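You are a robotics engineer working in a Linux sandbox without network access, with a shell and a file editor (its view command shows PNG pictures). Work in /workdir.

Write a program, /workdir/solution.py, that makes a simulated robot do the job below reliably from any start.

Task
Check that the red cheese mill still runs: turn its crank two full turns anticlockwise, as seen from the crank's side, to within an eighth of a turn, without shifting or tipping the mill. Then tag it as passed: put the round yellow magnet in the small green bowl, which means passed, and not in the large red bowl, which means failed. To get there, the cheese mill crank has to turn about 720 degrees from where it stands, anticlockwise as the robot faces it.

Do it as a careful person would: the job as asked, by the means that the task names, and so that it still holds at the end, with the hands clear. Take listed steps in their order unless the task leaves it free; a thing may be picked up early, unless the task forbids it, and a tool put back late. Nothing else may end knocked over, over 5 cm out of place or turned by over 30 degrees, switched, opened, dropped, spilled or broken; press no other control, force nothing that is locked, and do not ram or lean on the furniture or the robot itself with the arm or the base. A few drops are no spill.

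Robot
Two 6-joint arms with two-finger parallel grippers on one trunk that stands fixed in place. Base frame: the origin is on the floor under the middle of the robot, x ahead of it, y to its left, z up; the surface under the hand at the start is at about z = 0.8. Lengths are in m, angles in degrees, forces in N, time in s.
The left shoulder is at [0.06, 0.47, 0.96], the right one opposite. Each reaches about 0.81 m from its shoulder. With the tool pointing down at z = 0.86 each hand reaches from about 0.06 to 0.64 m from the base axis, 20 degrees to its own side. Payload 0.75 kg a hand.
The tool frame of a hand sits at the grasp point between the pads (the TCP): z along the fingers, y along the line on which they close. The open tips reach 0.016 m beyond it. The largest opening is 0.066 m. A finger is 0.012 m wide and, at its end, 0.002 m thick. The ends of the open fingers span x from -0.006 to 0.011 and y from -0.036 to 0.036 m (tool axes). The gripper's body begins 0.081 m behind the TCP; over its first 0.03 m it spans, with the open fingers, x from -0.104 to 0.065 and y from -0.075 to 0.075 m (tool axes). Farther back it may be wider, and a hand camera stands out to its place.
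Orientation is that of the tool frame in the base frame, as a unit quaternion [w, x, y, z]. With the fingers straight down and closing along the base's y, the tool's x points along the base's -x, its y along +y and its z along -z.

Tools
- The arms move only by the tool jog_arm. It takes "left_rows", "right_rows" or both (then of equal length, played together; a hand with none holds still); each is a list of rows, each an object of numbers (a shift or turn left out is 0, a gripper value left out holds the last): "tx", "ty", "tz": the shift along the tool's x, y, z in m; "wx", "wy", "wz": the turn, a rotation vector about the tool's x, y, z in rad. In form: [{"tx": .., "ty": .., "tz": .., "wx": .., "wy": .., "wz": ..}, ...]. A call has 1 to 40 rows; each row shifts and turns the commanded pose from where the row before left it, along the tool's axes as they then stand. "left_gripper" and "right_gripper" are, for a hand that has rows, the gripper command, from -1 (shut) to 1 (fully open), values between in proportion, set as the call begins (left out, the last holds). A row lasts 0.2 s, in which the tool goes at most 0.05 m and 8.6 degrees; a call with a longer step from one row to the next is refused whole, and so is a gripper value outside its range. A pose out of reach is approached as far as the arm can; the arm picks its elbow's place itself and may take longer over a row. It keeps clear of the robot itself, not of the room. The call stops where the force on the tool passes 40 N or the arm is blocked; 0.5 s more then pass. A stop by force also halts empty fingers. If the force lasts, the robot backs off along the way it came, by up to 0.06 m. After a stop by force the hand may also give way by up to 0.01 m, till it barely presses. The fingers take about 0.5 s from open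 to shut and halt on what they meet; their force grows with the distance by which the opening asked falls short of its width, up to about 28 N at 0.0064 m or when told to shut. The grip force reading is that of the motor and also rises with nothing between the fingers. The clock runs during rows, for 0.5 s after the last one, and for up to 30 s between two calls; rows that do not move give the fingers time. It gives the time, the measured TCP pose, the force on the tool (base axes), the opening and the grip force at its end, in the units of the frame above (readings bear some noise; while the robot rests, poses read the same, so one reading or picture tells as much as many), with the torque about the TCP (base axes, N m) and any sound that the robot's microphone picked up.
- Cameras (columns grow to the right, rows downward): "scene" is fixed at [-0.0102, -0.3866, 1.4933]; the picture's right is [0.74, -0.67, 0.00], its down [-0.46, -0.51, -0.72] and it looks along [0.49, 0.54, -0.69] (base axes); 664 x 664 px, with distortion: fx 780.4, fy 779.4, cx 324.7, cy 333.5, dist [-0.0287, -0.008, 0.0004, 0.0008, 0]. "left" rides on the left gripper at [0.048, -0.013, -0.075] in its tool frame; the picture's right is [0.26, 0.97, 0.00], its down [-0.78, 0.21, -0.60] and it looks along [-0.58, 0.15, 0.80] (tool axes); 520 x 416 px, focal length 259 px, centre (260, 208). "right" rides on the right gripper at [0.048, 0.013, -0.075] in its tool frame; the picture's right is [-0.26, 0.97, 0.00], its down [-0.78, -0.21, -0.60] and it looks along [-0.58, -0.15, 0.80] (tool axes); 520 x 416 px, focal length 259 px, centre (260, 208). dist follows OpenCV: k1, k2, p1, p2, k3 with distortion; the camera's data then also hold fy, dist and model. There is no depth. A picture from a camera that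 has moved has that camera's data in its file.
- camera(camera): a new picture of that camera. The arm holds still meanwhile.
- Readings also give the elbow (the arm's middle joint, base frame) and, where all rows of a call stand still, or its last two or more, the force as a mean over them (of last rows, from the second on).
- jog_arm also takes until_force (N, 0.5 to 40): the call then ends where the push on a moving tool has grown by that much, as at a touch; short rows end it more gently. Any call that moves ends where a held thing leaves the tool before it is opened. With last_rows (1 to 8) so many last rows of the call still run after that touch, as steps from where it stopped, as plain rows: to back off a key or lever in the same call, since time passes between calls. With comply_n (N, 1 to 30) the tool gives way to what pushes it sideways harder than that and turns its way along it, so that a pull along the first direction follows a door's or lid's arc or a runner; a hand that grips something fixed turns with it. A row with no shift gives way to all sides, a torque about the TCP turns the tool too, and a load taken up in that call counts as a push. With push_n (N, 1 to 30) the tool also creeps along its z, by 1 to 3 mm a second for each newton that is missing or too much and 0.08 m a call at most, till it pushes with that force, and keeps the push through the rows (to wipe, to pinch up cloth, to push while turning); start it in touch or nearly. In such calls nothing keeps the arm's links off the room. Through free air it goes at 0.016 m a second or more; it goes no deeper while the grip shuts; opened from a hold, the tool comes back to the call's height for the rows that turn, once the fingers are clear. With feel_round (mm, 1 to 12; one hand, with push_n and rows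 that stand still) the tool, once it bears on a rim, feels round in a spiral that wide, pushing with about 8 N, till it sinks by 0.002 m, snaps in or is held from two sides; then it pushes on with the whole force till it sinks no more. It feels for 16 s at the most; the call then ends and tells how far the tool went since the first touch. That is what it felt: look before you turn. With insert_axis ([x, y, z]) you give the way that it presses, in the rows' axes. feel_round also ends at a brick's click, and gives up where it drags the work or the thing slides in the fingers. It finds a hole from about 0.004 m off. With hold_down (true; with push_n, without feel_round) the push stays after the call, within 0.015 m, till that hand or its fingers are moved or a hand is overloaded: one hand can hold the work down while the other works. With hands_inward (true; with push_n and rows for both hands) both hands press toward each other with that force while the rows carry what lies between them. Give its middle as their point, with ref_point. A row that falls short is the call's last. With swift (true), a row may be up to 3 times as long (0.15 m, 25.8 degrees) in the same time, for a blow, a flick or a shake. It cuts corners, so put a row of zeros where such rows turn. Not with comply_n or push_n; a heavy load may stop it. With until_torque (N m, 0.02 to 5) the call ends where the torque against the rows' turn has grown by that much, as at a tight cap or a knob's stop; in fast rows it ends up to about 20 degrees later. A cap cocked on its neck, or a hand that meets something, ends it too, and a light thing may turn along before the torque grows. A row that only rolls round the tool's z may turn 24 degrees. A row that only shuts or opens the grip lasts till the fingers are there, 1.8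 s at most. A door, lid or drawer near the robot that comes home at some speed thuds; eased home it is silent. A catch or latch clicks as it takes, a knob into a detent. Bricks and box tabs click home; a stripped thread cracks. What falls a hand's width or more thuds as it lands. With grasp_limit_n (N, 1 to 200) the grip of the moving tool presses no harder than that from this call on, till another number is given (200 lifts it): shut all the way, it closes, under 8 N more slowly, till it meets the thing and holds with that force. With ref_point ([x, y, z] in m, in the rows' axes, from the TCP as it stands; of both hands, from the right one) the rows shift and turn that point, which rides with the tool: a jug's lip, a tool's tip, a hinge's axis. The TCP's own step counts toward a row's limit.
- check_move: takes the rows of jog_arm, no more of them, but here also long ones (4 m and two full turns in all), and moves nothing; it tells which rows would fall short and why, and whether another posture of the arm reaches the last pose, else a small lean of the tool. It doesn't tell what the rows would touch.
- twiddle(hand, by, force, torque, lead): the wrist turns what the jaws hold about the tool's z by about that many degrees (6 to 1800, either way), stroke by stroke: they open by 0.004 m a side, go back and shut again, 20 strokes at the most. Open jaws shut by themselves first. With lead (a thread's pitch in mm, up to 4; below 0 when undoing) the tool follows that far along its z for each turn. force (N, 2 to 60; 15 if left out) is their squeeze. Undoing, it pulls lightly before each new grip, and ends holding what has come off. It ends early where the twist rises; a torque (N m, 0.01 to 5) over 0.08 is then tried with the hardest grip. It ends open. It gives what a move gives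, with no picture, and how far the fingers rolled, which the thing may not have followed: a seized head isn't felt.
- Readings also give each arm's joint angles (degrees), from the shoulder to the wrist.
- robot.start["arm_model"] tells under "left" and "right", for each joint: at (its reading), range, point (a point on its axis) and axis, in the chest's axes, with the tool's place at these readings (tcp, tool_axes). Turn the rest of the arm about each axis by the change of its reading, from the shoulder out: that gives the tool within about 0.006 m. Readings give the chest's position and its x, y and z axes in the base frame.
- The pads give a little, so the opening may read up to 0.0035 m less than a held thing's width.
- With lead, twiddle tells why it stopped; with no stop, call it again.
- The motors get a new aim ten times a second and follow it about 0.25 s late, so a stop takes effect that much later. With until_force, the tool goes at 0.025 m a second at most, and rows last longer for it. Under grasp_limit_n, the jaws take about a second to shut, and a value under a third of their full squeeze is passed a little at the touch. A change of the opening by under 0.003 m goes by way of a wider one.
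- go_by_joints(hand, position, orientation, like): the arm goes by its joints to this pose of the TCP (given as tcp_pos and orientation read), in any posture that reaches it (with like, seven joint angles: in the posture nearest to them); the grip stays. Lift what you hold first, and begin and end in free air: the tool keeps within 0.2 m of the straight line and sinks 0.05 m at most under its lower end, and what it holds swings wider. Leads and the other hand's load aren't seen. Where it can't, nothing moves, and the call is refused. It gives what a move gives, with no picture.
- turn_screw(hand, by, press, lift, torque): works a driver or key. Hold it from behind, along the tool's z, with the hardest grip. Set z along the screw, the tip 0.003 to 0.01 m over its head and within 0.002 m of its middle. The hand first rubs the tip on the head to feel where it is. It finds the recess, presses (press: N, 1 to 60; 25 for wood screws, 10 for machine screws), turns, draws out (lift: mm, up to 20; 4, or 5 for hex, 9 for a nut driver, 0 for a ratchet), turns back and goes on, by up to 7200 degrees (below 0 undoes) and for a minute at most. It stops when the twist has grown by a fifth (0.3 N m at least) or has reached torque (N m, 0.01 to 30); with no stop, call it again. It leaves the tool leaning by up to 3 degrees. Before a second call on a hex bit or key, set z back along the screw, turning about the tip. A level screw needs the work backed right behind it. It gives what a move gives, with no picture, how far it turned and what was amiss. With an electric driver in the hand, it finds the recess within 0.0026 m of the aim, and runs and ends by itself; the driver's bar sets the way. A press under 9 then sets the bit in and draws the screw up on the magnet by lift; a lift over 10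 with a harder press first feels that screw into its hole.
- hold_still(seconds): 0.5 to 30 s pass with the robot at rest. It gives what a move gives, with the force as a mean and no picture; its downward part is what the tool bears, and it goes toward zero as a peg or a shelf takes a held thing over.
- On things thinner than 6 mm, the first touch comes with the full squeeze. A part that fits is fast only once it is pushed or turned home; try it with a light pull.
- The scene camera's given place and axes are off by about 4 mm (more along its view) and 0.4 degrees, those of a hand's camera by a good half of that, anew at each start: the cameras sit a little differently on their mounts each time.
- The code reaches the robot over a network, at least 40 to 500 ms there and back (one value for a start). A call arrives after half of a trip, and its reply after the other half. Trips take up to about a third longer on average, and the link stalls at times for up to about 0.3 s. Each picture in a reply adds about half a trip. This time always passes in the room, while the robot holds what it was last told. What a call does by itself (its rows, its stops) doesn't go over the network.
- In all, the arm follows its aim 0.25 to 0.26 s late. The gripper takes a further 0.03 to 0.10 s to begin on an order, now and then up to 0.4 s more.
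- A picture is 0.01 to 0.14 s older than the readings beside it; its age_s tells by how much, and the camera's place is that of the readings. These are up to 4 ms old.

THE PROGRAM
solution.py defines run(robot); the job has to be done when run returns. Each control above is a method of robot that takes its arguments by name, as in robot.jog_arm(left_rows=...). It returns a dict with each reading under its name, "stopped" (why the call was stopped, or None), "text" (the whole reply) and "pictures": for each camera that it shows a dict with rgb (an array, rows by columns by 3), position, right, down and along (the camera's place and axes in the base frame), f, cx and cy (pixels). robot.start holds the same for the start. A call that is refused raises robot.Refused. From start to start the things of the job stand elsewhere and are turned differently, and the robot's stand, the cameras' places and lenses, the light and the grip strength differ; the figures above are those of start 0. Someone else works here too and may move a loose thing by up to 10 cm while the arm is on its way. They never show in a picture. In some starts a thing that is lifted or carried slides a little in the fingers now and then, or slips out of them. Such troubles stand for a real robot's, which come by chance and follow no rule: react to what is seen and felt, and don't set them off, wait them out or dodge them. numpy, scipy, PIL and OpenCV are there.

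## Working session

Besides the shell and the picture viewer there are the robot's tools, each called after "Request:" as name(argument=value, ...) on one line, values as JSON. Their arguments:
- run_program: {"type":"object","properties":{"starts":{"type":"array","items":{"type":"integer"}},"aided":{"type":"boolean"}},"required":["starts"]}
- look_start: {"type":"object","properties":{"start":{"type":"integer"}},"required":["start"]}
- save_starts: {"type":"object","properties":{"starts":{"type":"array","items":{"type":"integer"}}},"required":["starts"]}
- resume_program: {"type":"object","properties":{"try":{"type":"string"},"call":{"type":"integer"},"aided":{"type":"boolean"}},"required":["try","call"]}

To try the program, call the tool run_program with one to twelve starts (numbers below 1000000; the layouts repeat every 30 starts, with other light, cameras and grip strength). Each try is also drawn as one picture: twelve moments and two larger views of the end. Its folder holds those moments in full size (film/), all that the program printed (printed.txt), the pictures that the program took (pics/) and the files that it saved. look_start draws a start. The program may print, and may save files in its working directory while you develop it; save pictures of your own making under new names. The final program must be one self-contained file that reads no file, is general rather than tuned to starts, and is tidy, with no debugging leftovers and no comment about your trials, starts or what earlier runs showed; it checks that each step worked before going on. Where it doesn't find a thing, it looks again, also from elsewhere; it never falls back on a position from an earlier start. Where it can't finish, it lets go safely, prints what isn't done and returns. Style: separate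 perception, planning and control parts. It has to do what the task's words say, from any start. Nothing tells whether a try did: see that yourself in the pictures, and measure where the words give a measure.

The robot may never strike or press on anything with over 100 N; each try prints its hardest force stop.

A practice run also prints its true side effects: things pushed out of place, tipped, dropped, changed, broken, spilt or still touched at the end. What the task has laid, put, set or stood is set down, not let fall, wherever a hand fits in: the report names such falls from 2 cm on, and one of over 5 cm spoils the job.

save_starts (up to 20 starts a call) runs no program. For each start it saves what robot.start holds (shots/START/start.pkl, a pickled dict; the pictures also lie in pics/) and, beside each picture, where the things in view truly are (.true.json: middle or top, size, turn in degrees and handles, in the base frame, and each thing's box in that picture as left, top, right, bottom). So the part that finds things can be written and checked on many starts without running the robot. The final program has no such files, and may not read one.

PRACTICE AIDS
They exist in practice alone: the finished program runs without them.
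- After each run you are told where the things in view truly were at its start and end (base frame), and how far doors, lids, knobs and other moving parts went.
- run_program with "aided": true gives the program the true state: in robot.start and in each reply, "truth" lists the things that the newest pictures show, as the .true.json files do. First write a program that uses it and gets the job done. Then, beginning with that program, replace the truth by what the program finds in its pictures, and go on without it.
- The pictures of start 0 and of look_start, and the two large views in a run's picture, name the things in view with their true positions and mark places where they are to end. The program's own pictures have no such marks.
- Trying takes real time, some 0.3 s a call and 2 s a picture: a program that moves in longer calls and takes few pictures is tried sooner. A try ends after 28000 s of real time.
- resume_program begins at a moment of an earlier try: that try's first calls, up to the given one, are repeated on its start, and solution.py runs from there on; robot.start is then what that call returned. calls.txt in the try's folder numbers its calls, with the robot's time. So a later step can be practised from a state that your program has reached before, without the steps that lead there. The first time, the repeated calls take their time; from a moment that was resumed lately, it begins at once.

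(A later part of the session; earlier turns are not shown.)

```bash
cd /workdir; cat > summ.py <<'E'
import pickle,json,numpy as np,cv2
for s in range(40):
    d=pickle.load(open(f'shots/{s}/start.pkl','rb'))
    t=json.load(open(f'shots/{s}/pics/000_scene.true.json'))
    print('---',s,'L',d['left_tcp_pos'],'R',d['right_tcp_pos'],'cam',d['pictures']['scene']['position'],d['pictures']['scene']['f'],d['pictures']['scene']['rgb'].shape,d['pictures']['left']['rgb'].shape, d['chest position'])
    for th in t['things']:
        if 'pivot' in th:
            print('   crank piv',th['pivot'],'ax',th['axis'],'h',th['handles'],'now',th['now'],'r',np.round(np.array(th['handles'][0])-th['pivot'],3), 'box' in th)
        else: print('  ',th['name'],th['centre'],th['size'],th['yaw'],th['foot_top_z'],'box' in th)
for k in range(3):
    ims=[cv2.resize(cv2.imread(f'shots/{s}/pics/000_scene.png'),(480,480),interpolation=cv2.INTER_AREA) for s in range(k*12,k*12+12)]
    for i,im in enumerate(ims): cv2.putText(im,str(k*12+i),(5,25),0,0.8,(0,255,255),2)
    cv2.imwrite(f'm{k}.png',np.vstack([np.hstack(ims[i*4:i*4+4]) for i in range(3)]))
E
python3 summ.py
```

```text
--- 0 L [0.3331, 0.1194, 0.9935] R [0.3453, -0.2369, 1.087] cam [-0.0102 -0.3866  1.4933] 780.4 (664, 664, 3) (416, 520, 3) [-0.0, -0.0002, 0.9602]
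   crank piv [0.46, 0.15, 0.948] ax [-1.0, 0.0, 0.0] h [[0.422, 0.15, 0.888]] now -0.0 r [-0.038  0.    -0.06 ] True
   fridge magnet [0.404, -0.176, 0.804] [0.03, 0.03, 0.009] 76.0 [0.8, 0.809] True
   ramekin [0.494, -0.135, 0.821] [0.09, 0.086, 0.041] 176.0 [0.8, 0.841] True
   rotary cheese mill [0.51, 0.144, 0.923] [0.116, 0.163, 0.246] -180.0 [0.8, 1.046] True
   mixing bowl [0.49, -0.374, 0.836] [0.17, 0.162, 0.071] 90.0 [0.8, 0.871] True
--- 1 L [0.2798, 0.0772, 1.0705] R [0.301, -0.1876, 1.121] cam [ 0.3145 -0.5598  1.472 ] 744.1 (664, 664, 3) (416, 520, 3) [0.0002, -0.0001, 0.96]
   crank piv [0.51, 0.15, 0.948] ax [-1.0, 0.0, 0.0] h [[0.472, 0.15, 0.888]] now -0.0 r [-0.038  0.    -0.06 ] True
   fridge magnet [0.403, -0.227, 0.804] [0.03, 0.03, 0.009] -14.0 [0.8, 0.809] True
   ramekin [0.52, -0.109, 0.821] [0.09, 0.086, 0.041] 98.0 [0.8, 0.841] True
   rotary cheese mill [0.56, 0.144, 0.923] [0.116, 0.163, 0.246] 180.0 [0.8, 1.046] True
   mixing bowl [0.54, -0.37, 0.836] [0.17, 0.162, 0.071] 90.0 [0.8, 0.871] True
--- 2 L [0.3235, 0.1443, 1.0507] R [0.3392, -0.1017, 0.9935] cam [0.4854 0.4934 1.5325] 872.2 (664, 664, 3) (416, 520, 3) [0.0, -0.0001, 0.9599]
   crank piv [0.46, 0.15, 0.948] ax [-1.0, 0.0, 0.0] h [[0.422, 0.15, 0.888]] now -0.0 r [-0.038  0.    -0.06 ] True
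   fridge magnet [0.344, -0.059, 0.804] [0.03, 0.03, 0.009] 55.0 [0.8, 0.809] True
   ramekin [0.505, -0.034, 0.821] [0.09, 0.086, 0.041] 42.0 [0.8, 0.841] True
   rotary cheese mill [0.51, 0.144, 0.923] [0.116, 0.163, 0.246] 180.0 [0.8, 1.046] True
   mixing bowl [0.563, -0.28, 0.836] [0.17, 0.162, 0.071] 90.0 [0.8, 0.871] True
--- 3 L [0.3329, 0.1194, 0.9936] R [0.3302, -0.1277, 1.045] cam [ 0.4878 -0.6527  1.3774] 790.3 (664, 664, 3) (416, 520, 3) [-0.0, 0.0002, 0.9598]
   crank piv [0.46, 0.15, 0.948] ax [-1.0, 0.0, 0.0] h [[0.422, 0.15, 0.888]] now -0.0 r [-0.038  0.    -0.06 ] True
   fridge magnet [0.436, -0.083, 0.804] [0.03, 0.03, 0.009] -51.0 [0.8, 0.809] True
   ramekin [0.607, -0.106, 0.821] [0.09, 0.086, 0.041] -18.0 [0.8, 0.841] True
   rotary cheese mill [0.51, 0.144, 0.923] [0.116, 0.163, 0.246] -180.0 [0.8, 1.046] True
   mixing bowl [0.56, -0.28, 0.836] [0.17, 0.162, 0.071] 90.0 [0.8, 0.871] True
--- 4 L [0.3394, 0.1018, 1.0284] R [0.3842, -0.2535, 1.0364] cam [0.3838 0.4065 1.5576] 851.9 (664, 664, 3) (416, 520, 3) [0.0, -0.0002, 0.96]
   crank piv [0.51, 0.15, 0.948] ax [-1.0, 0.0, 0.0] h [[0.472, 0.15, 0.888]] now -0.0 r [-0.038  0.    -0.06 ] True
   fridge magnet [0.515, -0.231, 0.804] [0.03, 0.03, 0.009] -8.0 [0.8, 0.809] True
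   ramekin [0.579, -0.139, 0.821] [0.09, 0.086, 0.041] 2.0 [0.8, 0.841] True
   rotary cheese mill [0.56, 0.144, 0.923] [0.116, 0.163, 0.246] 180.0 [0.8, 1.046] True
   mixing bowl [0.54, -0.435, 0.836] [0.17, 0.162, 0.071] 90.0 [0.8, 0.871] True
--- 5 L [0.33, 0.1297, 1.0532] R [0.2666, -0.1143, 1.0684] cam [ 0.3425 -0.5473  1.4066] 773.0 (664, 664, 3) (416, 520, 3) [0.0001, 0.0001, 0.9601]
   crank piv [0.56, 0.15, 0.948] ax [-1.0, 0.0, 0.0] h [[0.522, 0.15, 0.888]] now -0.0 r [-0.038  0.    -0.06 ] True
   fridge magnet [0.438, -0.01, 0.804] [0.03, 0.03, 0.009] 157.0 [0.8, 0.809] True
   ramekin [0.585, -0.004, 0.821] [0.09, 0.086, 0.041] 78.0 [0.8, 0.841] True
   rotary cheese mill [0.61, 0.144, 0.923] [0.116, 0.163, 0.246] 180.0 [0.8, 1.046] True
--- 6 L [0.3363, 0.1111, 1.0404] R [0.3618, -0.2096, 1.0538] cam [ 0.398  -0.6275  1.3875] 727.9 (664, 664, 3) (416, 520, 3) [-0.0, -0.0001, 0.9599]
   crank piv [0.51, 0.15, 0.948] ax [-1.0, 0.0, 0.0] h [[0.472, 0.15, 0.888]] now -0.0 r [-0.038  0.    -0.06 ] True
   fridge magnet [0.381, -0.183, 0.804] [0.03, 0.03, 0.009] -12.0 [0.8, 0.809] True
   ramekin [0.536, -0.079, 0.821] [0.09, 0.086, 0.041] 98.0 [0.8, 0.841] True
   rotary cheese mill [0.56, 0.144, 0.923] [0.116, 0.163, 0.246] -180.0 [0.8, 1.046] True
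   mixing bowl [0.54, -0.324, 0.836] [0.17, 0.162, 0.071] 90.0 [0.8, 0.871] True
--- 7 L [0.2834, 0.0603, 1.0598] R [0.3732, -0.2518, 1.026] cam [-0.0991 -0.576   1.8983] 872.2 (664, 664, 3) (416, 520, 3) [-0.0001, -0.0001, 0.9601]
   crank piv [0.56, 0.1, 0.948] ax [-1.0, 0.0, 0.0] h [[0.522, 0.1, 0.888]] now -0.0 r [-0.038  0.    -0.06 ] True
   fridge magnet [0.407, -0.303, 0.804] [0.03, 0.03, 0.009] -76.0 [0.8, 0.809] True
   ramekin [0.665, -0.254, 0.821] [0.09, 0.086, 0.041] -134.0 [0.8, 0.841] True
   rotary cheese mill [0.61, 0.094, 0.923] [0.116, 0.163, 0.246] 180.0 [0.8, 1.046] True
   mixing bowl [0.59, -0.509, 0.836] [0.17, 0.162, 0.071] 90.0 [0.8, 0.871] True
--- 8 L [0.2863, 0.0457, 1.0645] R [0.3354, -0.2504, 1.0715] cam [ 0.2779 -0.7119  1.4366] 688.8 (664, 664, 3) (416, 520, 3) [0.0001, 0.0001, 0.96]
   crank piv [0.51, 0.1, 0.948] ax [-1.0, 0.0, 0.0] h [[0.472, 0.1, 0.888]] now -0.0 r [-0.038  0.    -0.06 ] True
   fridge magnet [0.419, -0.276, 0.804] [0.03, 0.03, 0.009] -32.0 [0.8, 0.809] True
   ramekin [0.62, -0.217, 0.821] [0.09, 0.086, 0.041] -50.0 [0.8, 0.841] True
   rotary cheese mill [0.56, 0.094, 0.923] [0.116, 0.163, 0.246] -180.0 [0.8, 1.046] True
   mixing bowl [0.54, -0.402, 0.836] [0.17, 0.162, 0.071] 90.0 [0.8, 0.871] True
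--- 9 L [0.3507, 0.0482, 0.9916] R [0.3049, -0.1804, 1.1031] cam [-0.1866 -0.5091  1.3463] 761.2 (664, 664, 3) (416, 520, 3) [0.0001, -0.0001, 0.96]
   crank piv [0.46, 0.15, 0.948] ax [-1.0, 0.0, 0.0] h [[0.422, 0.15, 0.888]] now -0.0 r [-0.038  0.    -0.06 ] True
   fridge magnet [0.352, -0.261, 0.804] [0.03, 0.03, 0.009] 92.0 [0.8, 0.809] True
   ramekin [0.443, -0.217, 0.821] [0.09, 0.086, 0.041] 79.0 [0.8, 0.841] True
   rotary cheese mill [0.51, 0.144, 0.923] [0.116, 0.163, 0.246] -180.0 [0.8, 1.046] True
   mixing bowl [0.49, -0.455, 0.836] [0.17, 0.162, 0.071] 90.0 [0.8, 0.871] False
--- 10 L [0.3345, 0.1164, 0.9935] R [0.4141, -0.2926, 1.0474] cam [-0.1072 -0.4149  1.4521] 742.2 (664, 664, 3) (416, 520, 3) [0.0, -0.0002, 0.9599]
   crank piv [0.51, 0.15, 0.948] ax [-1.0, 0.0, 0.0] h [[0.472, 0.15, 0.888]] now -0.0 r [-0.038  0.    -0.06 ] True
   fridge magnet [0.384, -0.279, 0.804] [0.03, 0.03, 0.009] 19.0 [0.8, 0.809] True
   ramekin [0.569, -0.166, 0.821] [0.09, 0.086, 0.041] -41.0 [0.8, 0.841] True
   rotary cheese mill [0.56, 0.144, 0.923] [0.116, 0.163, 0.246] 180.0 [0.8, 1.046] True
   mixing bowl [0.54, -0.435, 0.836] [0.17, 0.162, 0.071] 90.0 [0.8, 0.871] False
--- 11 L [0.3117, 0.1685, 1.0775] R [0.3422, -0.0904, 0.9924] cam [ 0.3415 -0.6056  1.3925] 872.2 (664, 664, 3) (416, 520, 3) [-0.0001, -0.0002, 0.96]
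   crank piv [0.46, 0.2, 0.948] ax [-1.0, 0.0, 0.0] h [[0.422, 0.2, 0.888]] now -0.0 r [-0.038  0.    -0.06 ] True
   fridge magnet [0.29, -0.085, 0.804] [0.03, 0.03, 0.009] -146.0 [0.8, 0.809] True
   ramekin [0.528, 0.035, 0.821] [0.09, 0.086, 0.041] -25.0 [0.8, 0.841] True
   mixing bowl [0.49, -0.169, 0.836] [0.17, 0.162, 0.071] 90.0 [0.8, 0.871] True
   rotary cheese mill [0.51, 0.194, 0.923] [0.116, 0.163, 0.246] 180.0 [0.8, 1.046] True
--- 12 L [0.286, 0.2101, 1.114] R [0.3413, -0.0932, 0.9932] cam [-0.0459  0.3715  1.5039] 819.9 (664, 664, 3) (416, 520, 3) [-0.0002, -0.0, 0.9599]
   crank piv [0.46, 0.2, 0.948] ax [-1.0, 0.0, 0.0] h [[0.422, 0.2, 0.888]] now -0.0 r [-0.038  0.    -0.06 ] True
   fridge magnet [0.398, 0.128, 0.804] [0.03, 0.03, 0.009] -147.0 [0.8, 0.809] True
   ramekin [0.35, -0.017, 0.821] [0.09, 0.086, 0.041] 70.0 [0.8, 0.841] True
   mixing bowl [0.49, -0.175, 0.836] [0.17, 0.162, 0.071] 90.0 [0.8, 0.871] True
   rotary cheese mill [0.51, 0.194, 0.923] [0.116, 0.163, 0.246] 180.0 [0.8, 1.046] True
--- 13 L [0.341, 0.0964, 1.016] R [0.3259, -0.1391, 1.0601] cam [0.227  0.5405 1.4437] 872.2 (664, 664, 3) (416, 520, 3) [-0.0, 0.0, 0.9602]
   crank piv [0.46, 0.15, 0.948] ax [-1.0, 0.0, 0.0] h [[0.422, 0.15, 0.888]] now -0.0 r [-0.038  0.    -0.06 ] True
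   fridge magnet [0.346, -0.173, 0.804] [0.03, 0.03, 0.009] 129.0 [0.8, 0.809] True
   ramekin [0.508, -0.074, 0.821] [0.09, 0.086, 0.041] -37.0 [0.8, 0.841] True
   rotary cheese mill [0.51, 0.144, 0.923] [0.116, 0.163, 0.246] 180.0 [0.8, 1.046] True
   mixing bowl [0.56, -0.28, 0.836] [0.17, 0.162, 0.071] 90.0 [0.8, 0.871] True
--- 14 L [0.3359, 0.112, 0.9932] R [0.3787, -0.2418, 1.0638] cam [ 0.1763 -0.6123  1.3993] 706.9 (664, 664, 3) (416, 520, 3) [-0.0001, 0.0001, 0.9601]
   crank piv [0.56, 0.15, 0.948] ax [-1.0, 0.0, 0.0] h [[0.522, 0.15, 0.888]] now -0.0 r [-0.038  0.    -0.06 ] True
   fridge magnet [0.487, -0.14, 0.804] [0.03, 0.03, 0.009] 39.0 [0.8, 0.809] True
   ramekin [0.681, -0.155, 0.821] [0.09, 0.086, 0.041] 108.0 [0.8, 0.841] True
   rotary cheese mill [0.61, 0.144, 0.923] [0.116, 0.163, 0.246] 180.0 [0.8, 1.046] True
   mixing bowl [0.59, -0.327, 0.836] [0.17, 0.162, 0.071] 90.0 [0.8, 0.871] True
--- 15 L [0.3317, 0.1244, 1.0333] R [0.3123, -0.1672, 1.0652] cam [ 0.3972 -0.558   1.4071] 796.2 (664, 664, 3) (416, 520, 3) [0.0, 0.0001, 0.96]
   crank piv [0.46, 0.15, 0.948] ax [-1.0, 0.0, 0.0] h [[0.422, 0.15, 0.888]] now -0.0 r [-0.038  0.    -0.06 ] True
   fridge magnet [0.349, -0.152, 0.804] [0.03, 0.03, 0.009] 173.0 [0.8, 0.809] True
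   ramekin [0.454, -0.021, 0.821] [0.09, 0.086, 0.041] -174.0 [0.8, 0.841] True
   rotary cheese mill [0.51, 0.144, 0.923] [0.116, 0.163, 0.246] 180.0 [0.8, 1.046] True
   mixing bowl [0.455, -0.28, 0.836] [0.17, 0.162, 0.071] 90.0 [0.8, 0.871] True
--- 16 L [0.2765, 0.0886, 1.0659] R [0.2617, -0.1251, 1.0739] cam [0.3522 0.4968 1.4702] 872.2 (664, 664, 3) (416, 520, 3) [-0.0001, -0.0001, 0.96]
   crank piv [0.51, 0.15, 0.948] ax [-1.0, 0.0, 0.0] h [[0.472, 0.15, 0.888]] now -0.0 r [-0.038  0.    -0.06 ] True
   fridge magnet [0.5, -0.234, 0.804] [0.03, 0.03, 0.009] 115.0 [0.8, 0.809] True
   ramekin [0.489, -0.112, 0.821] [0.09, 0.086, 0.041] -109.0 [0.8, 0.841] True
   rotary cheese mill [0.56, 0.144, 0.923] [0.116, 0.163, 0.246] 180.0 [0.8, 1.046] True
--- 17 L [0.3633, 0.2082, 1.0429] R [0.2797, -0.0771, 1.0497] cam [0.4756 0.1519 1.7043] 834.8 (664, 664, 3) (416, 520, 3) [0.0001, -0.0002, 0.96]
   crank piv [0.46, 0.2, 0.948] ax [-1.0, 0.0, 0.0] h [[0.422, 0.2, 0.888]] now -0.0 r [-0.038  0.    -0.06 ] True
   fridge magnet [0.434, 0.01, 0.804] [0.03, 0.03, 0.009] 30.0 [0.8, 0.809] True
   ramekin [0.591, 0.026, 0.821] [0.09, 0.086, 0.041] -136.0 [0.8, 0.841] True
   rotary cheese mill [0.51, 0.194, 0.923] [0.116, 0.163, 0.246] 180.0 [0.8, 1.046] True
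   mixing bowl [0.564, -0.23, 0.836] [0.17, 0.162, 0.071] 90.0 [0.8, 0.871] True
--- 18 L [0.3505, 0.0508, 0.9923] R [0.3612, -0.2112, 1.0516] cam [-0.1155 -0.5963  1.3433] 804.7 (664, 664, 3) (416, 520, 3) [-0.0, -0.0001, 0.96]
   crank piv [0.51, 0.1, 0.948] ax [-1.0, 0.0, 0.0] h [[0.472, 0.1, 0.888]] now -0.0 r [-0.038  0.    -0.06 ] True
   fridge magnet [0.363, -0.169, 0.804] [0.03, 0.03, 0.009] -59.0 [0.8, 0.809] True
   ramekin [0.493, -0.231, 0.821] [0.09, 0.086, 0.041] 54.0 [0.8, 0.841] True
   rotary cheese mill [0.56, 0.094, 0.923] [0.116, 0.163, 0.246] -180.0 [0.8, 1.046] True
   mixing bowl [0.54, -0.439, 0.836] [0.17, 0.162, 0.071] 90.0 [0.8, 0.871] True
--- 19 L [0.34, 0.0982, 0.993] R [0.3565, -0.2185, 1.0311] cam [0.5054 0.4048 1.566 ] 868.2 (664, 664, 3) (416, 520, 3) [-0.0, 0.0001, 0.9598]
   crank piv [0.51, 0.15, 0.948] ax [-1.0, 0.0, 0.0] h [[0.472, 0.15, 0.888]] now -0.0 r [-0.038  0.    -0.06 ] True
   fridge magnet [0.422, -0.193, 0.804] [0.03, 0.03, 0.009] 127.0 [0.8, 0.809] True
   ramekin [0.615, -0.043, 0.821] [0.09, 0.086, 0.041] -11.0 [0.8, 0.841] True
   rotary cheese mill [0.56, 0.144, 0.923] [0.116, 0.163, 0.246] -180.0 [0.8, 1.046] True
   mixing bowl [0.617, -0.28, 0.836] [0.17, 0.162, 0.071] 90.0 [0.8, 0.871] True
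--- 20 L [0.3355, 0.1133, 1.0377] R [0.2621, -0.1236, 1.084] cam [0.5782 0.3681 1.5285] 769.0 (664, 664, 3) (416, 520, 3) [0.0, 0.0001, 0.96]
   crank piv [0.56, 0.15, 0.948] ax [-1.0, 0.0, 0.0] h [[0.522, 0.15, 0.888]] now -0.0 r [-0.038  0.    -0.06 ] True
   fridge magnet [0.445, -0.255, 0.804] [0.03, 0.03, 0.009] -136.0 [0.8, 0.809] True
   ramekin [0.466, -0.067, 0.821] [0.09, 0.086, 0.041] -60.0 [0.8, 0.841] True
   rotary cheese mill [0.61, 0.144, 0.923] [0.116, 0.163, 0.246] 180.0 [0.8, 1.046] True
--- 21 L [0.3172, 0.1579, 1.0294] R [0.2736, -0.0968, 1.064] cam [ 0.2668 -0.5894  1.4212] 683.9 (664, 664, 3) (416, 520, 3) [0.0001, 0.0, 0.96]
   crank piv [0.51, 0.15, 0.948] ax [-1.0, 0.0, 0.0] h [[0.472, 0.15, 0.888]] now -0.0 r [-0.038  0.    -0.06 ] True
   fridge magnet [0.396, -0.112, 0.804] [0.03, 0.03, 0.009] 142.0 [0.8, 0.809] True
   ramekin [0.62, -0.066, 0.821] [0.09, 0.086, 0.041] -89.0 [0.8, 0.841] True
   rotary cheese mill [0.56, 0.144, 0.923] [0.116, 0.163, 0.246] 180.0 [0.8, 1.046] True
   mixing bowl [0.54, -0.235, 0.836] [0.17, 0.162, 0.071] 90.0 [0.8, 0.871] True
--- 22 L [0.3157, 0.1609, 1.0802] R [0.3402, -0.098, 0.9933] cam [ 0.5201 -0.5936  1.3554] 748.7 (664, 664, 3) (416, 520, 3) [-0.0001, -0.0, 0.96]
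   crank piv [0.51, 0.2, 0.948] ax [-1.0, 0.0, 0.0] h [[0.472, 0.2, 0.888]] now -0.0 r [-0.038  0.    -0.06 ] True
   fridge magnet [0.453, -0.123, 0.804] [0.03, 0.03, 0.009] -14.0 [0.8, 0.809] True
   ramekin [0.581, -0.056, 0.821] [0.09, 0.086, 0.041] 19.0 [0.8, 0.841] True
   rotary cheese mill [0.56, 0.194, 0.923] [0.116, 0.163, 0.246] 180.0 [0.8, 1.046] True
   mixing bowl [0.609, -0.23, 0.836] [0.17, 0.162, 0.071] 90.0 [0.8, 0.871] True
--- 23 L [0.2665, 0.1161, 1.0703] R [0.3072, -0.1761, 1.0891] cam [ 0.4701 -0.4476  1.494 ] 811.5 (664, 664, 3) (416, 520, 3) [0.0002, -0.0002, 0.96]
   crank piv [0.51, 0.15, 0.948] ax [-1.0, 0.0, 0.0] h [[0.472, 0.15, 0.888]] now -0.0 r [-0.038  0.    -0.06 ] True
   fridge magnet [0.416, -0.147, 0.804] [0.03, 0.03, 0.009] -115.0 [0.8, 0.809] True
   ramekin [0.484, -0.027, 0.821] [0.09, 0.086, 0.041] -167.0 [0.8, 0.841] True
   rotary cheese mill [0.56, 0.144, 0.923] [0.116, 0.163, 0.246] 180.0 [0.8, 1.046] True
   mixing bowl [0.54, -0.211, 0.836] [0.17, 0.162, 0.071] 90.0 [0.8, 0.871] True
--- 24 L [0.3734, 0.1884, 0.9939] R [0.2703, -0.104, 1.0778] cam [ 0.1544 -0.4602  1.5332] 801.3 (664, 664, 3) (416, 520, 3) [-0.0, -0.0, 0.9598]
   crank piv [0.46, 0.1, 0.948] ax [-1.0, 0.0, 0.0] h [[0.422, 0.1, 0.888]] now -0.0 r [-0.038  0.    -0.06 ] True
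   fridge magnet [0.307, 0.018, 0.804] [0.03, 0.03, 0.009] -33.0 [0.8, 0.809] True
   ramekin [0.42, -0.083, 0.821] [0.09, 0.086, 0.041] -44.0 [0.8, 0.841] True
   rotary cheese mill [0.51, 0.094, 0.923] [0.116, 0.163, 0.246] 180.0 [0.8, 1.046] True
   mixing bowl [0.49, -0.257, 0.836] [0.17, 0.162, 0.071] 90.0 [0.8, 0.871] True
--- 25 L [0.3349, 0.1149, 1.0508] R [0.3263, -0.1379, 1.0356] cam [ 0.5095 -0.4593  1.4773] 737.3 (664, 664, 3) (416, 520, 3) [-0.0, -0.0002, 0.96]
   crank piv [0.56, 0.15, 0.948] ax [-1.0, 0.0, 0.0] h [[0.522, 0.15, 0.888]] now -0.0 r [-0.038  0.    -0.06 ] True
   fridge magnet [0.406, -0.111, 0.804] [0.03, 0.03, 0.009] 134.0 [0.8, 0.809] True
   ramekin [0.504, -0.016, 0.821] [0.09, 0.086, 0.041] -7.0 [0.8, 0.841] True
   rotary cheese mill [0.61, 0.144, 0.923] [0.116, 0.163, 0.246] 180.0 [0.8, 1.046] True
   mixing bowl [0.536, -0.28, 0.836] [0.17, 0.162, 0.071] 90.0 [0.8, 0.871] True
--- 26 L [0.3196, 0.1527, 1.0472] R [0.3279, -0.1333, 0.9941] cam [0.4653 0.4406 1.5634] 872.2 (664, 664, 3) (416, 520, 3) [0.0, 0.0001, 0.9599]
   crank piv [0.46, 0.15, 0.948] ax [-1.0, 0.0, 0.0] h [[0.422, 0.15, 0.888]] now -0.0 r [-0.038  0.    -0.06 ] True
   fridge magnet [0.43, -0.064, 0.804] [0.03, 0.03, 0.009] -179.0 [0.8, 0.809] True
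   ramekin [0.537, -0.091, 0.821] [0.09, 0.086, 0.041] -54.0 [0.8, 0.841] True
   rotary cheese mill [0.51, 0.144, 0.923] [0.116, 0.163, 0.246] -180.0 [0.8, 1.046] True
   mixing bowl [0.554, -0.28, 0.836] [0.17, 0.162, 0.071] 90.0 [0.8, 0.871] True
--- 27 L [0.3204, 0.1513, 1.0317] R [0.3198, -0.1524, 1.0589] cam [ 0.4918 -0.5469  1.4896] 777.7 (664, 664, 3) (416, 520, 3) [-0.0001, 0.0002, 0.96]
   crank piv [0.51, 0.15, 0.948] ax [-1.0, 0.0, 0.0] h [[0.472, 0.15, 0.888]] now -0.0 r [-0.038  0.    -0.06 ] True
   fridge magnet [0.376, -0.058, 0.804] [0.03, 0.03, 0.009] 113.0 [0.8, 0.809] True
   ramekin [0.566, -0.077, 0.821] [0.09, 0.086, 0.041] 32.0 [0.8, 0.841] True
   rotary cheese mill [0.56, 0.144, 0.923] [0.116, 0.163, 0.246] 180.0 [0.8, 1.046] True
   mixing bowl [0.54, -0.334, 0.836] [0.17, 0.162, 0.071] 90.0 [0.8, 0.871] True
--- 28 L [0.3816, 0.1702, 0.9936] R [0.3351, -0.1139, 1.0211] cam [ 0.5182 -0.6683  1.8093] 872.2 (664, 664, 3) (416, 520, 3) [0.0001, 0.0001, 0.9601]
   crank piv [0.51, 0.15, 0.948] ax [-1.0, 0.0, 0.0] h [[0.472, 0.15, 0.888]] now -0.0 r [-0.038  0.    -0.06 ] True
   fridge magnet [0.405, -0.056, 0.804] [0.03, 0.03, 0.009] -150.0 [0.8, 0.809] True
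   ramekin [0.538, -0.082, 0.821] [0.09, 0.086, 0.041] 9.0 [0.8, 0.841] True
   rotary cheese mill [0.56, 0.144, 0.923] [0.116, 0.163, 0.246] 180.0 [0.8, 1.046] True
   mixing bowl [0.588, -0.28, 0.836] [0.17, 0.162, 0.071] 90.0 [0.8, 0.871] True
--- 29 L [0.3389, 0.1023, 1.0372] R [0.3552, -0.2216, 1.0368] cam [0.5391 0.3729 1.5719] 824.6 (664, 664, 3) (416, 520, 3) [0.0001, 0.0001, 0.96]
   crank piv [0.56, 0.15, 0.948] ax [-1.0, 0.0, 0.0] h [[0.522, 0.15, 0.888]] now -0.0 r [-0.038  0.    -0.06 ] True
   fridge magnet [0.419, -0.214, 0.804] [0.03, 0.03, 0.009] -160.0 [0.8, 0.809] True
   ramekin [0.595, -0.099, 0.821] [0.09, 0.086, 0.041] -100.0 [0.8, 0.841] True
   rotary cheese mill [0.61, 0.144, 0.923] [0.116, 0.163, 0.246] 180.0 [0.8, 1.046] True
   mixing bowl [0.59, -0.441, 0.836] [0.17, 0.162, 0.071] 90.0 [0.8, 0.871] True
--- 30 L [0.3443, 0.0804, 1.0148] R [0.3166, -0.1591, 1.0567] cam [ 0.3593 -0.6388  1.3636] 830.1 (664, 664, 3) (416, 520, 3) [-0.0, 0.0002, 0.9601]
   crank piv [0.46, 0.15, 0.948] ax [-1.0, 0.0, 0.0] h [[0.422, 0.15, 0.888]] now -0.0 r [-0.038  0.    -0.06 ] True
   fridge magnet [0.404, -0.176, 0.804] [0.03, 0.03, 0.009] 76.0 [0.8, 0.809] True
   ramekin [0.494, -0.135, 0.821] [0.09, 0.086, 0.041] 176.0 [0.8, 0.841] True
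   rotary cheese mill [0.51, 0.144, 0.923] [0.116, 0.163, 0.246] 180.0 [0.8, 1.046] True
   mixing bowl [0.49, -0.374, 0.836] [0.17, 0.162, 0.071] 90.0 [0.8, 0.871] True
--- 31 L [0.3361, 0.1121, 0.9935] R [0.3018, -0.1862, 1.0997] cam [ 0.2386 -0.5787  1.4384] 757.1 (664, 664, 3) (416, 520, 3) [-0.0001, 0.0002, 0.96]
   crank piv [0.51, 0.15, 0.948] ax [-1.0, 0.0, 0.0] h [[0.472, 0.15, 0.888]] now -0.0 r [-0.038  0.    -0.06 ] True
   fridge magnet [0.403, -0.227, 0.804] [0.03, 0.03, 0.009] -14.0 [0.8, 0.809] True
   ramekin [0.52, -0.109, 0.821] [0.09, 0.086, 0.041] 98.0 [0.8, 0.841] True
   rotary cheese mill [0.56, 0.144, 0.923] [0.116, 0.163, 0.246] 180.0 [0.8, 1.046] True
   mixing bowl [0.54, -0.37, 0.836] [0.17, 0.162, 0.071] 90.0 [0.8, 0.871] True
--- 32 L [0.3781, 0.1786, 0.9937] R [0.266, -0.1172, 1.0946] cam [ 0.2992 -0.4738  1.5205] 872.2 (664, 664, 3) (416, 520, 3) [-0.0001, 0.0001, 0.9602]
   crank piv [0.46, 0.15, 0.948] ax [-1.0, 0.0, 0.0] h [[0.422, 0.15, 0.888]] now -0.0 r [-0.038  0.    -0.06 ] True
   fridge magnet [0.344, -0.059, 0.804] [0.03, 0.03, 0.009] 55.0 [0.8, 0.809] True
   ramekin [0.505, -0.034, 0.821] [0.09, 0.086, 0.041] 42.0 [0.8, 0.841] True
   rotary cheese mill [0.51, 0.144, 0.923] [0.116, 0.163, 0.246] -180.0 [0.8, 1.046] True
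   mixing bowl [0.563, -0.28, 0.836] [0.17, 0.162, 0.071] 90.0 [0.8, 0.871] True
--- 33 L [0.3244, 0.1411, 1.0297] R [0.2669, -0.1143, 1.0866] cam [ 0.3333 -0.6658  1.3532] 770.6 (664, 664, 3) (416, 520, 3) [0.0001, 0.0001, 0.96]
   crank piv [0.46, 0.15, 0.948] ax [-1.0, 0.0, 0.0] h [[0.422, 0.15, 0.888]] now -0.0 r [-0.038  0.    -0.06 ] True
   fridge magnet [0.436, -0.083, 0.804] [0.03, 0.03, 0.009] -51.0 [0.8, 0.809] True
   ramekin [0.607, -0.106, 0.821] [0.09, 0.086, 0.041] -18.0 [0.8, 0.841] True
   rotary cheese mill [0.51, 0.144, 0.923] [0.116, 0.163, 0.246] 180.0 [0.8, 1.046] True
   mixing bowl [0.56, -0.28, 0.836] [0.17, 0.162, 0.071] 90.0 [0.8, 0.871] True
--- 34 L [0.3333, 0.121, 1.033] R [0.3642, -0.2057, 1.0387] cam [0.2348 0.3346 1.5792] 872.2 (664, 664, 3) (416, 520, 3) [0.0001, 0.0001, 0.96]
   crank piv [0.51, 0.15, 0.948] ax [-1.0, 0.0, 0.0] h [[0.472, 0.15, 0.888]] now -0.0 r [-0.038  0.    -0.06 ] True
   fridge magnet [0.515, -0.231, 0.804] [0.03, 0.03, 0.009] -8.0 [0.8, 0.809] True
   ramekin [0.579, -0.139, 0.821] [0.09, 0.086, 0.041] 2.0 [0.8, 0.841] True
   rotary cheese mill [0.56, 0.144, 0.923] [0.116, 0.163, 0.246] 180.0 [0.8, 1.046] True
   mixing bowl [0.54, -0.435, 0.836] [0.17, 0.162, 0.071] 90.0 [0.8, 0.871] True
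--- 35 L [0.3272, 0.1355, 0.9939] R [0.3393, -0.1001, 1.0226] cam [0.5875 0.4238 1.5489] 872.2 (664, 664, 3) (416, 520, 3) [0.0001, 0.0, 0.9601]
   crank piv [0.56, 0.15, 0.948] ax [-1.0, 0.0, 0.0] h [[0.522, 0.15, 0.888]] now -0.0 r [-0.038  0.    -0.06 ] True
   fridge magnet [0.438, -0.01, 0.804] [0.03, 0.03, 0.009] 157.0 [0.8, 0.809] True
   ramekin [0.585, -0.004, 0.821] [0.09, 0.086, 0.041] 78.0 [0.8, 0.841] True
   rotary cheese mill [0.61, 0.144, 0.923] [0.116, 0.163, 0.246] -180.0 [0.8, 1.046] True
   mixing bowl [0.59, -0.328, 0.836] [0.17, 0.162, 0.071] 90.0 [0.8, 0.871] True
--- 36 L [0.2803, 0.0732, 1.0756] R [0.3279, -0.1337, 1.0291] cam [0.3253 0.5394 1.4334] 872.2 (664, 664, 3) (416, 520, 3) [0.0, -0.0001, 0.9602]
   crank piv [0.51, 0.15, 0.948] ax [-1.0, 0.0, 0.0] h [[0.472, 0.15, 0.888]] now -0.0 r [-0.038  0.    -0.06 ] True
   fridge magnet [0.381, -0.183, 0.804] [0.03, 0.03, 0.009] -12.0 [0.8, 0.809] True
   ramekin [0.536, -0.079, 0.821] [0.09, 0.086, 0.041] 98.0 [0.8, 0.841] True
   rotary cheese mill [0.56, 0.144, 0.923] [0.116, 0.163, 0.246] 180.0 [0.8, 1.046] True
   mixing bowl [0.54, -0.324, 0.836] [0.17, 0.162, 0.071] 90.0 [0.8, 0.871] True
--- 37 L [0.2876, 0.0405, 1.0454] R [0.3638, -0.3326, 1.0771] cam [0.4977 0.3652 1.6422] 834.8 (664, 664, 3) (416, 520, 3) [-0.0001, 0.0001, 0.9599]
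   crank piv [0.56, 0.1, 0.948] ax [-1.0, 0.0, 0.0] h [[0.522, 0.1, 0.888]] now -0.0 r [-0.038  0.    -0.06 ] True
   fridge magnet [0.407, -0.303, 0.804] [0.03, 0.03, 0.009] -76.0 [0.8, 0.809] True
   ramekin [0.665, -0.254, 0.821] [0.09, 0.086, 0.041] -134.0 [0.8, 0.841] True
   rotary cheese mill [0.61, 0.094, 0.923] [0.116, 0.163, 0.246] 180.0 [0.8, 1.046] True
   mixing bowl [0.59, -0.509, 0.836] [0.17, 0.162, 0.071] 90.0 [0.8, 0.871] True
--- 38 L [0.346, 0.0755, 1.0416] R [0.2855, -0.2104, 1.121] cam [ 0.2859 -0.6995  1.4553] 690.9 (664, 664, 3) (416, 520, 3) [0.0001, 0.0, 0.96]
   crank piv [0.51, 0.1, 0.948] ax [-1.0, 0.0, 0.0] h [[0.472, 0.1, 0.888]] now -0.0 r [-0.038  0.    -0.06 ] True
   fridge magnet [0.419, -0.276, 0.804] [0.03, 0.03, 0.009] -32.0 [0.8, 0.809] True
   ramekin [0.62, -0.217, 0.821] [0.09, 0.086, 0.041] -50.0 [0.8, 0.841] True
   rotary cheese mill [0.56, 0.094, 0.923] [0.116, 0.163, 0.246] 180.0 [0.8, 1.046] True
   mixing bowl [0.54, -0.402, 0.836] [0.17, 0.162, 0.071] 90.0 [0.8, 0.871] True
--- 39 L [0.35, 0.0502, 0.9917] R [0.339, -0.2459, 1.1095] cam [ 0.0677 -0.6732  1.3582] 872.2 (664, 664, 3) (416, 520, 3) [0.0002, 0.0001, 0.96]
   crank piv [0.46, 0.15, 0.948] ax [-1.0, 0.0, 0.0] h [[0.422, 0.15, 0.888]] now -0.0 r [-0.038  0.    -0.06 ] True
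   fridge magnet [0.352, -0.261, 0.804] [0.03, 0.03, 0.009] 92.0 [0.8, 0.809] True
   ramekin [0.443, -0.217, 0.821] [0.09, 0.086, 0.041] 79.0 [0.8, 0.841] True
   rotary cheese mill [0.51, 0.144, 0.923] [0.116, 0.163, 0.246] -180.0 [0.8, 1.046] True
   mixing bowl [0.49, -0.455, 0.836] [0.17, 0.162, 0.071] 90.0 [0.8, 0.871] True
```

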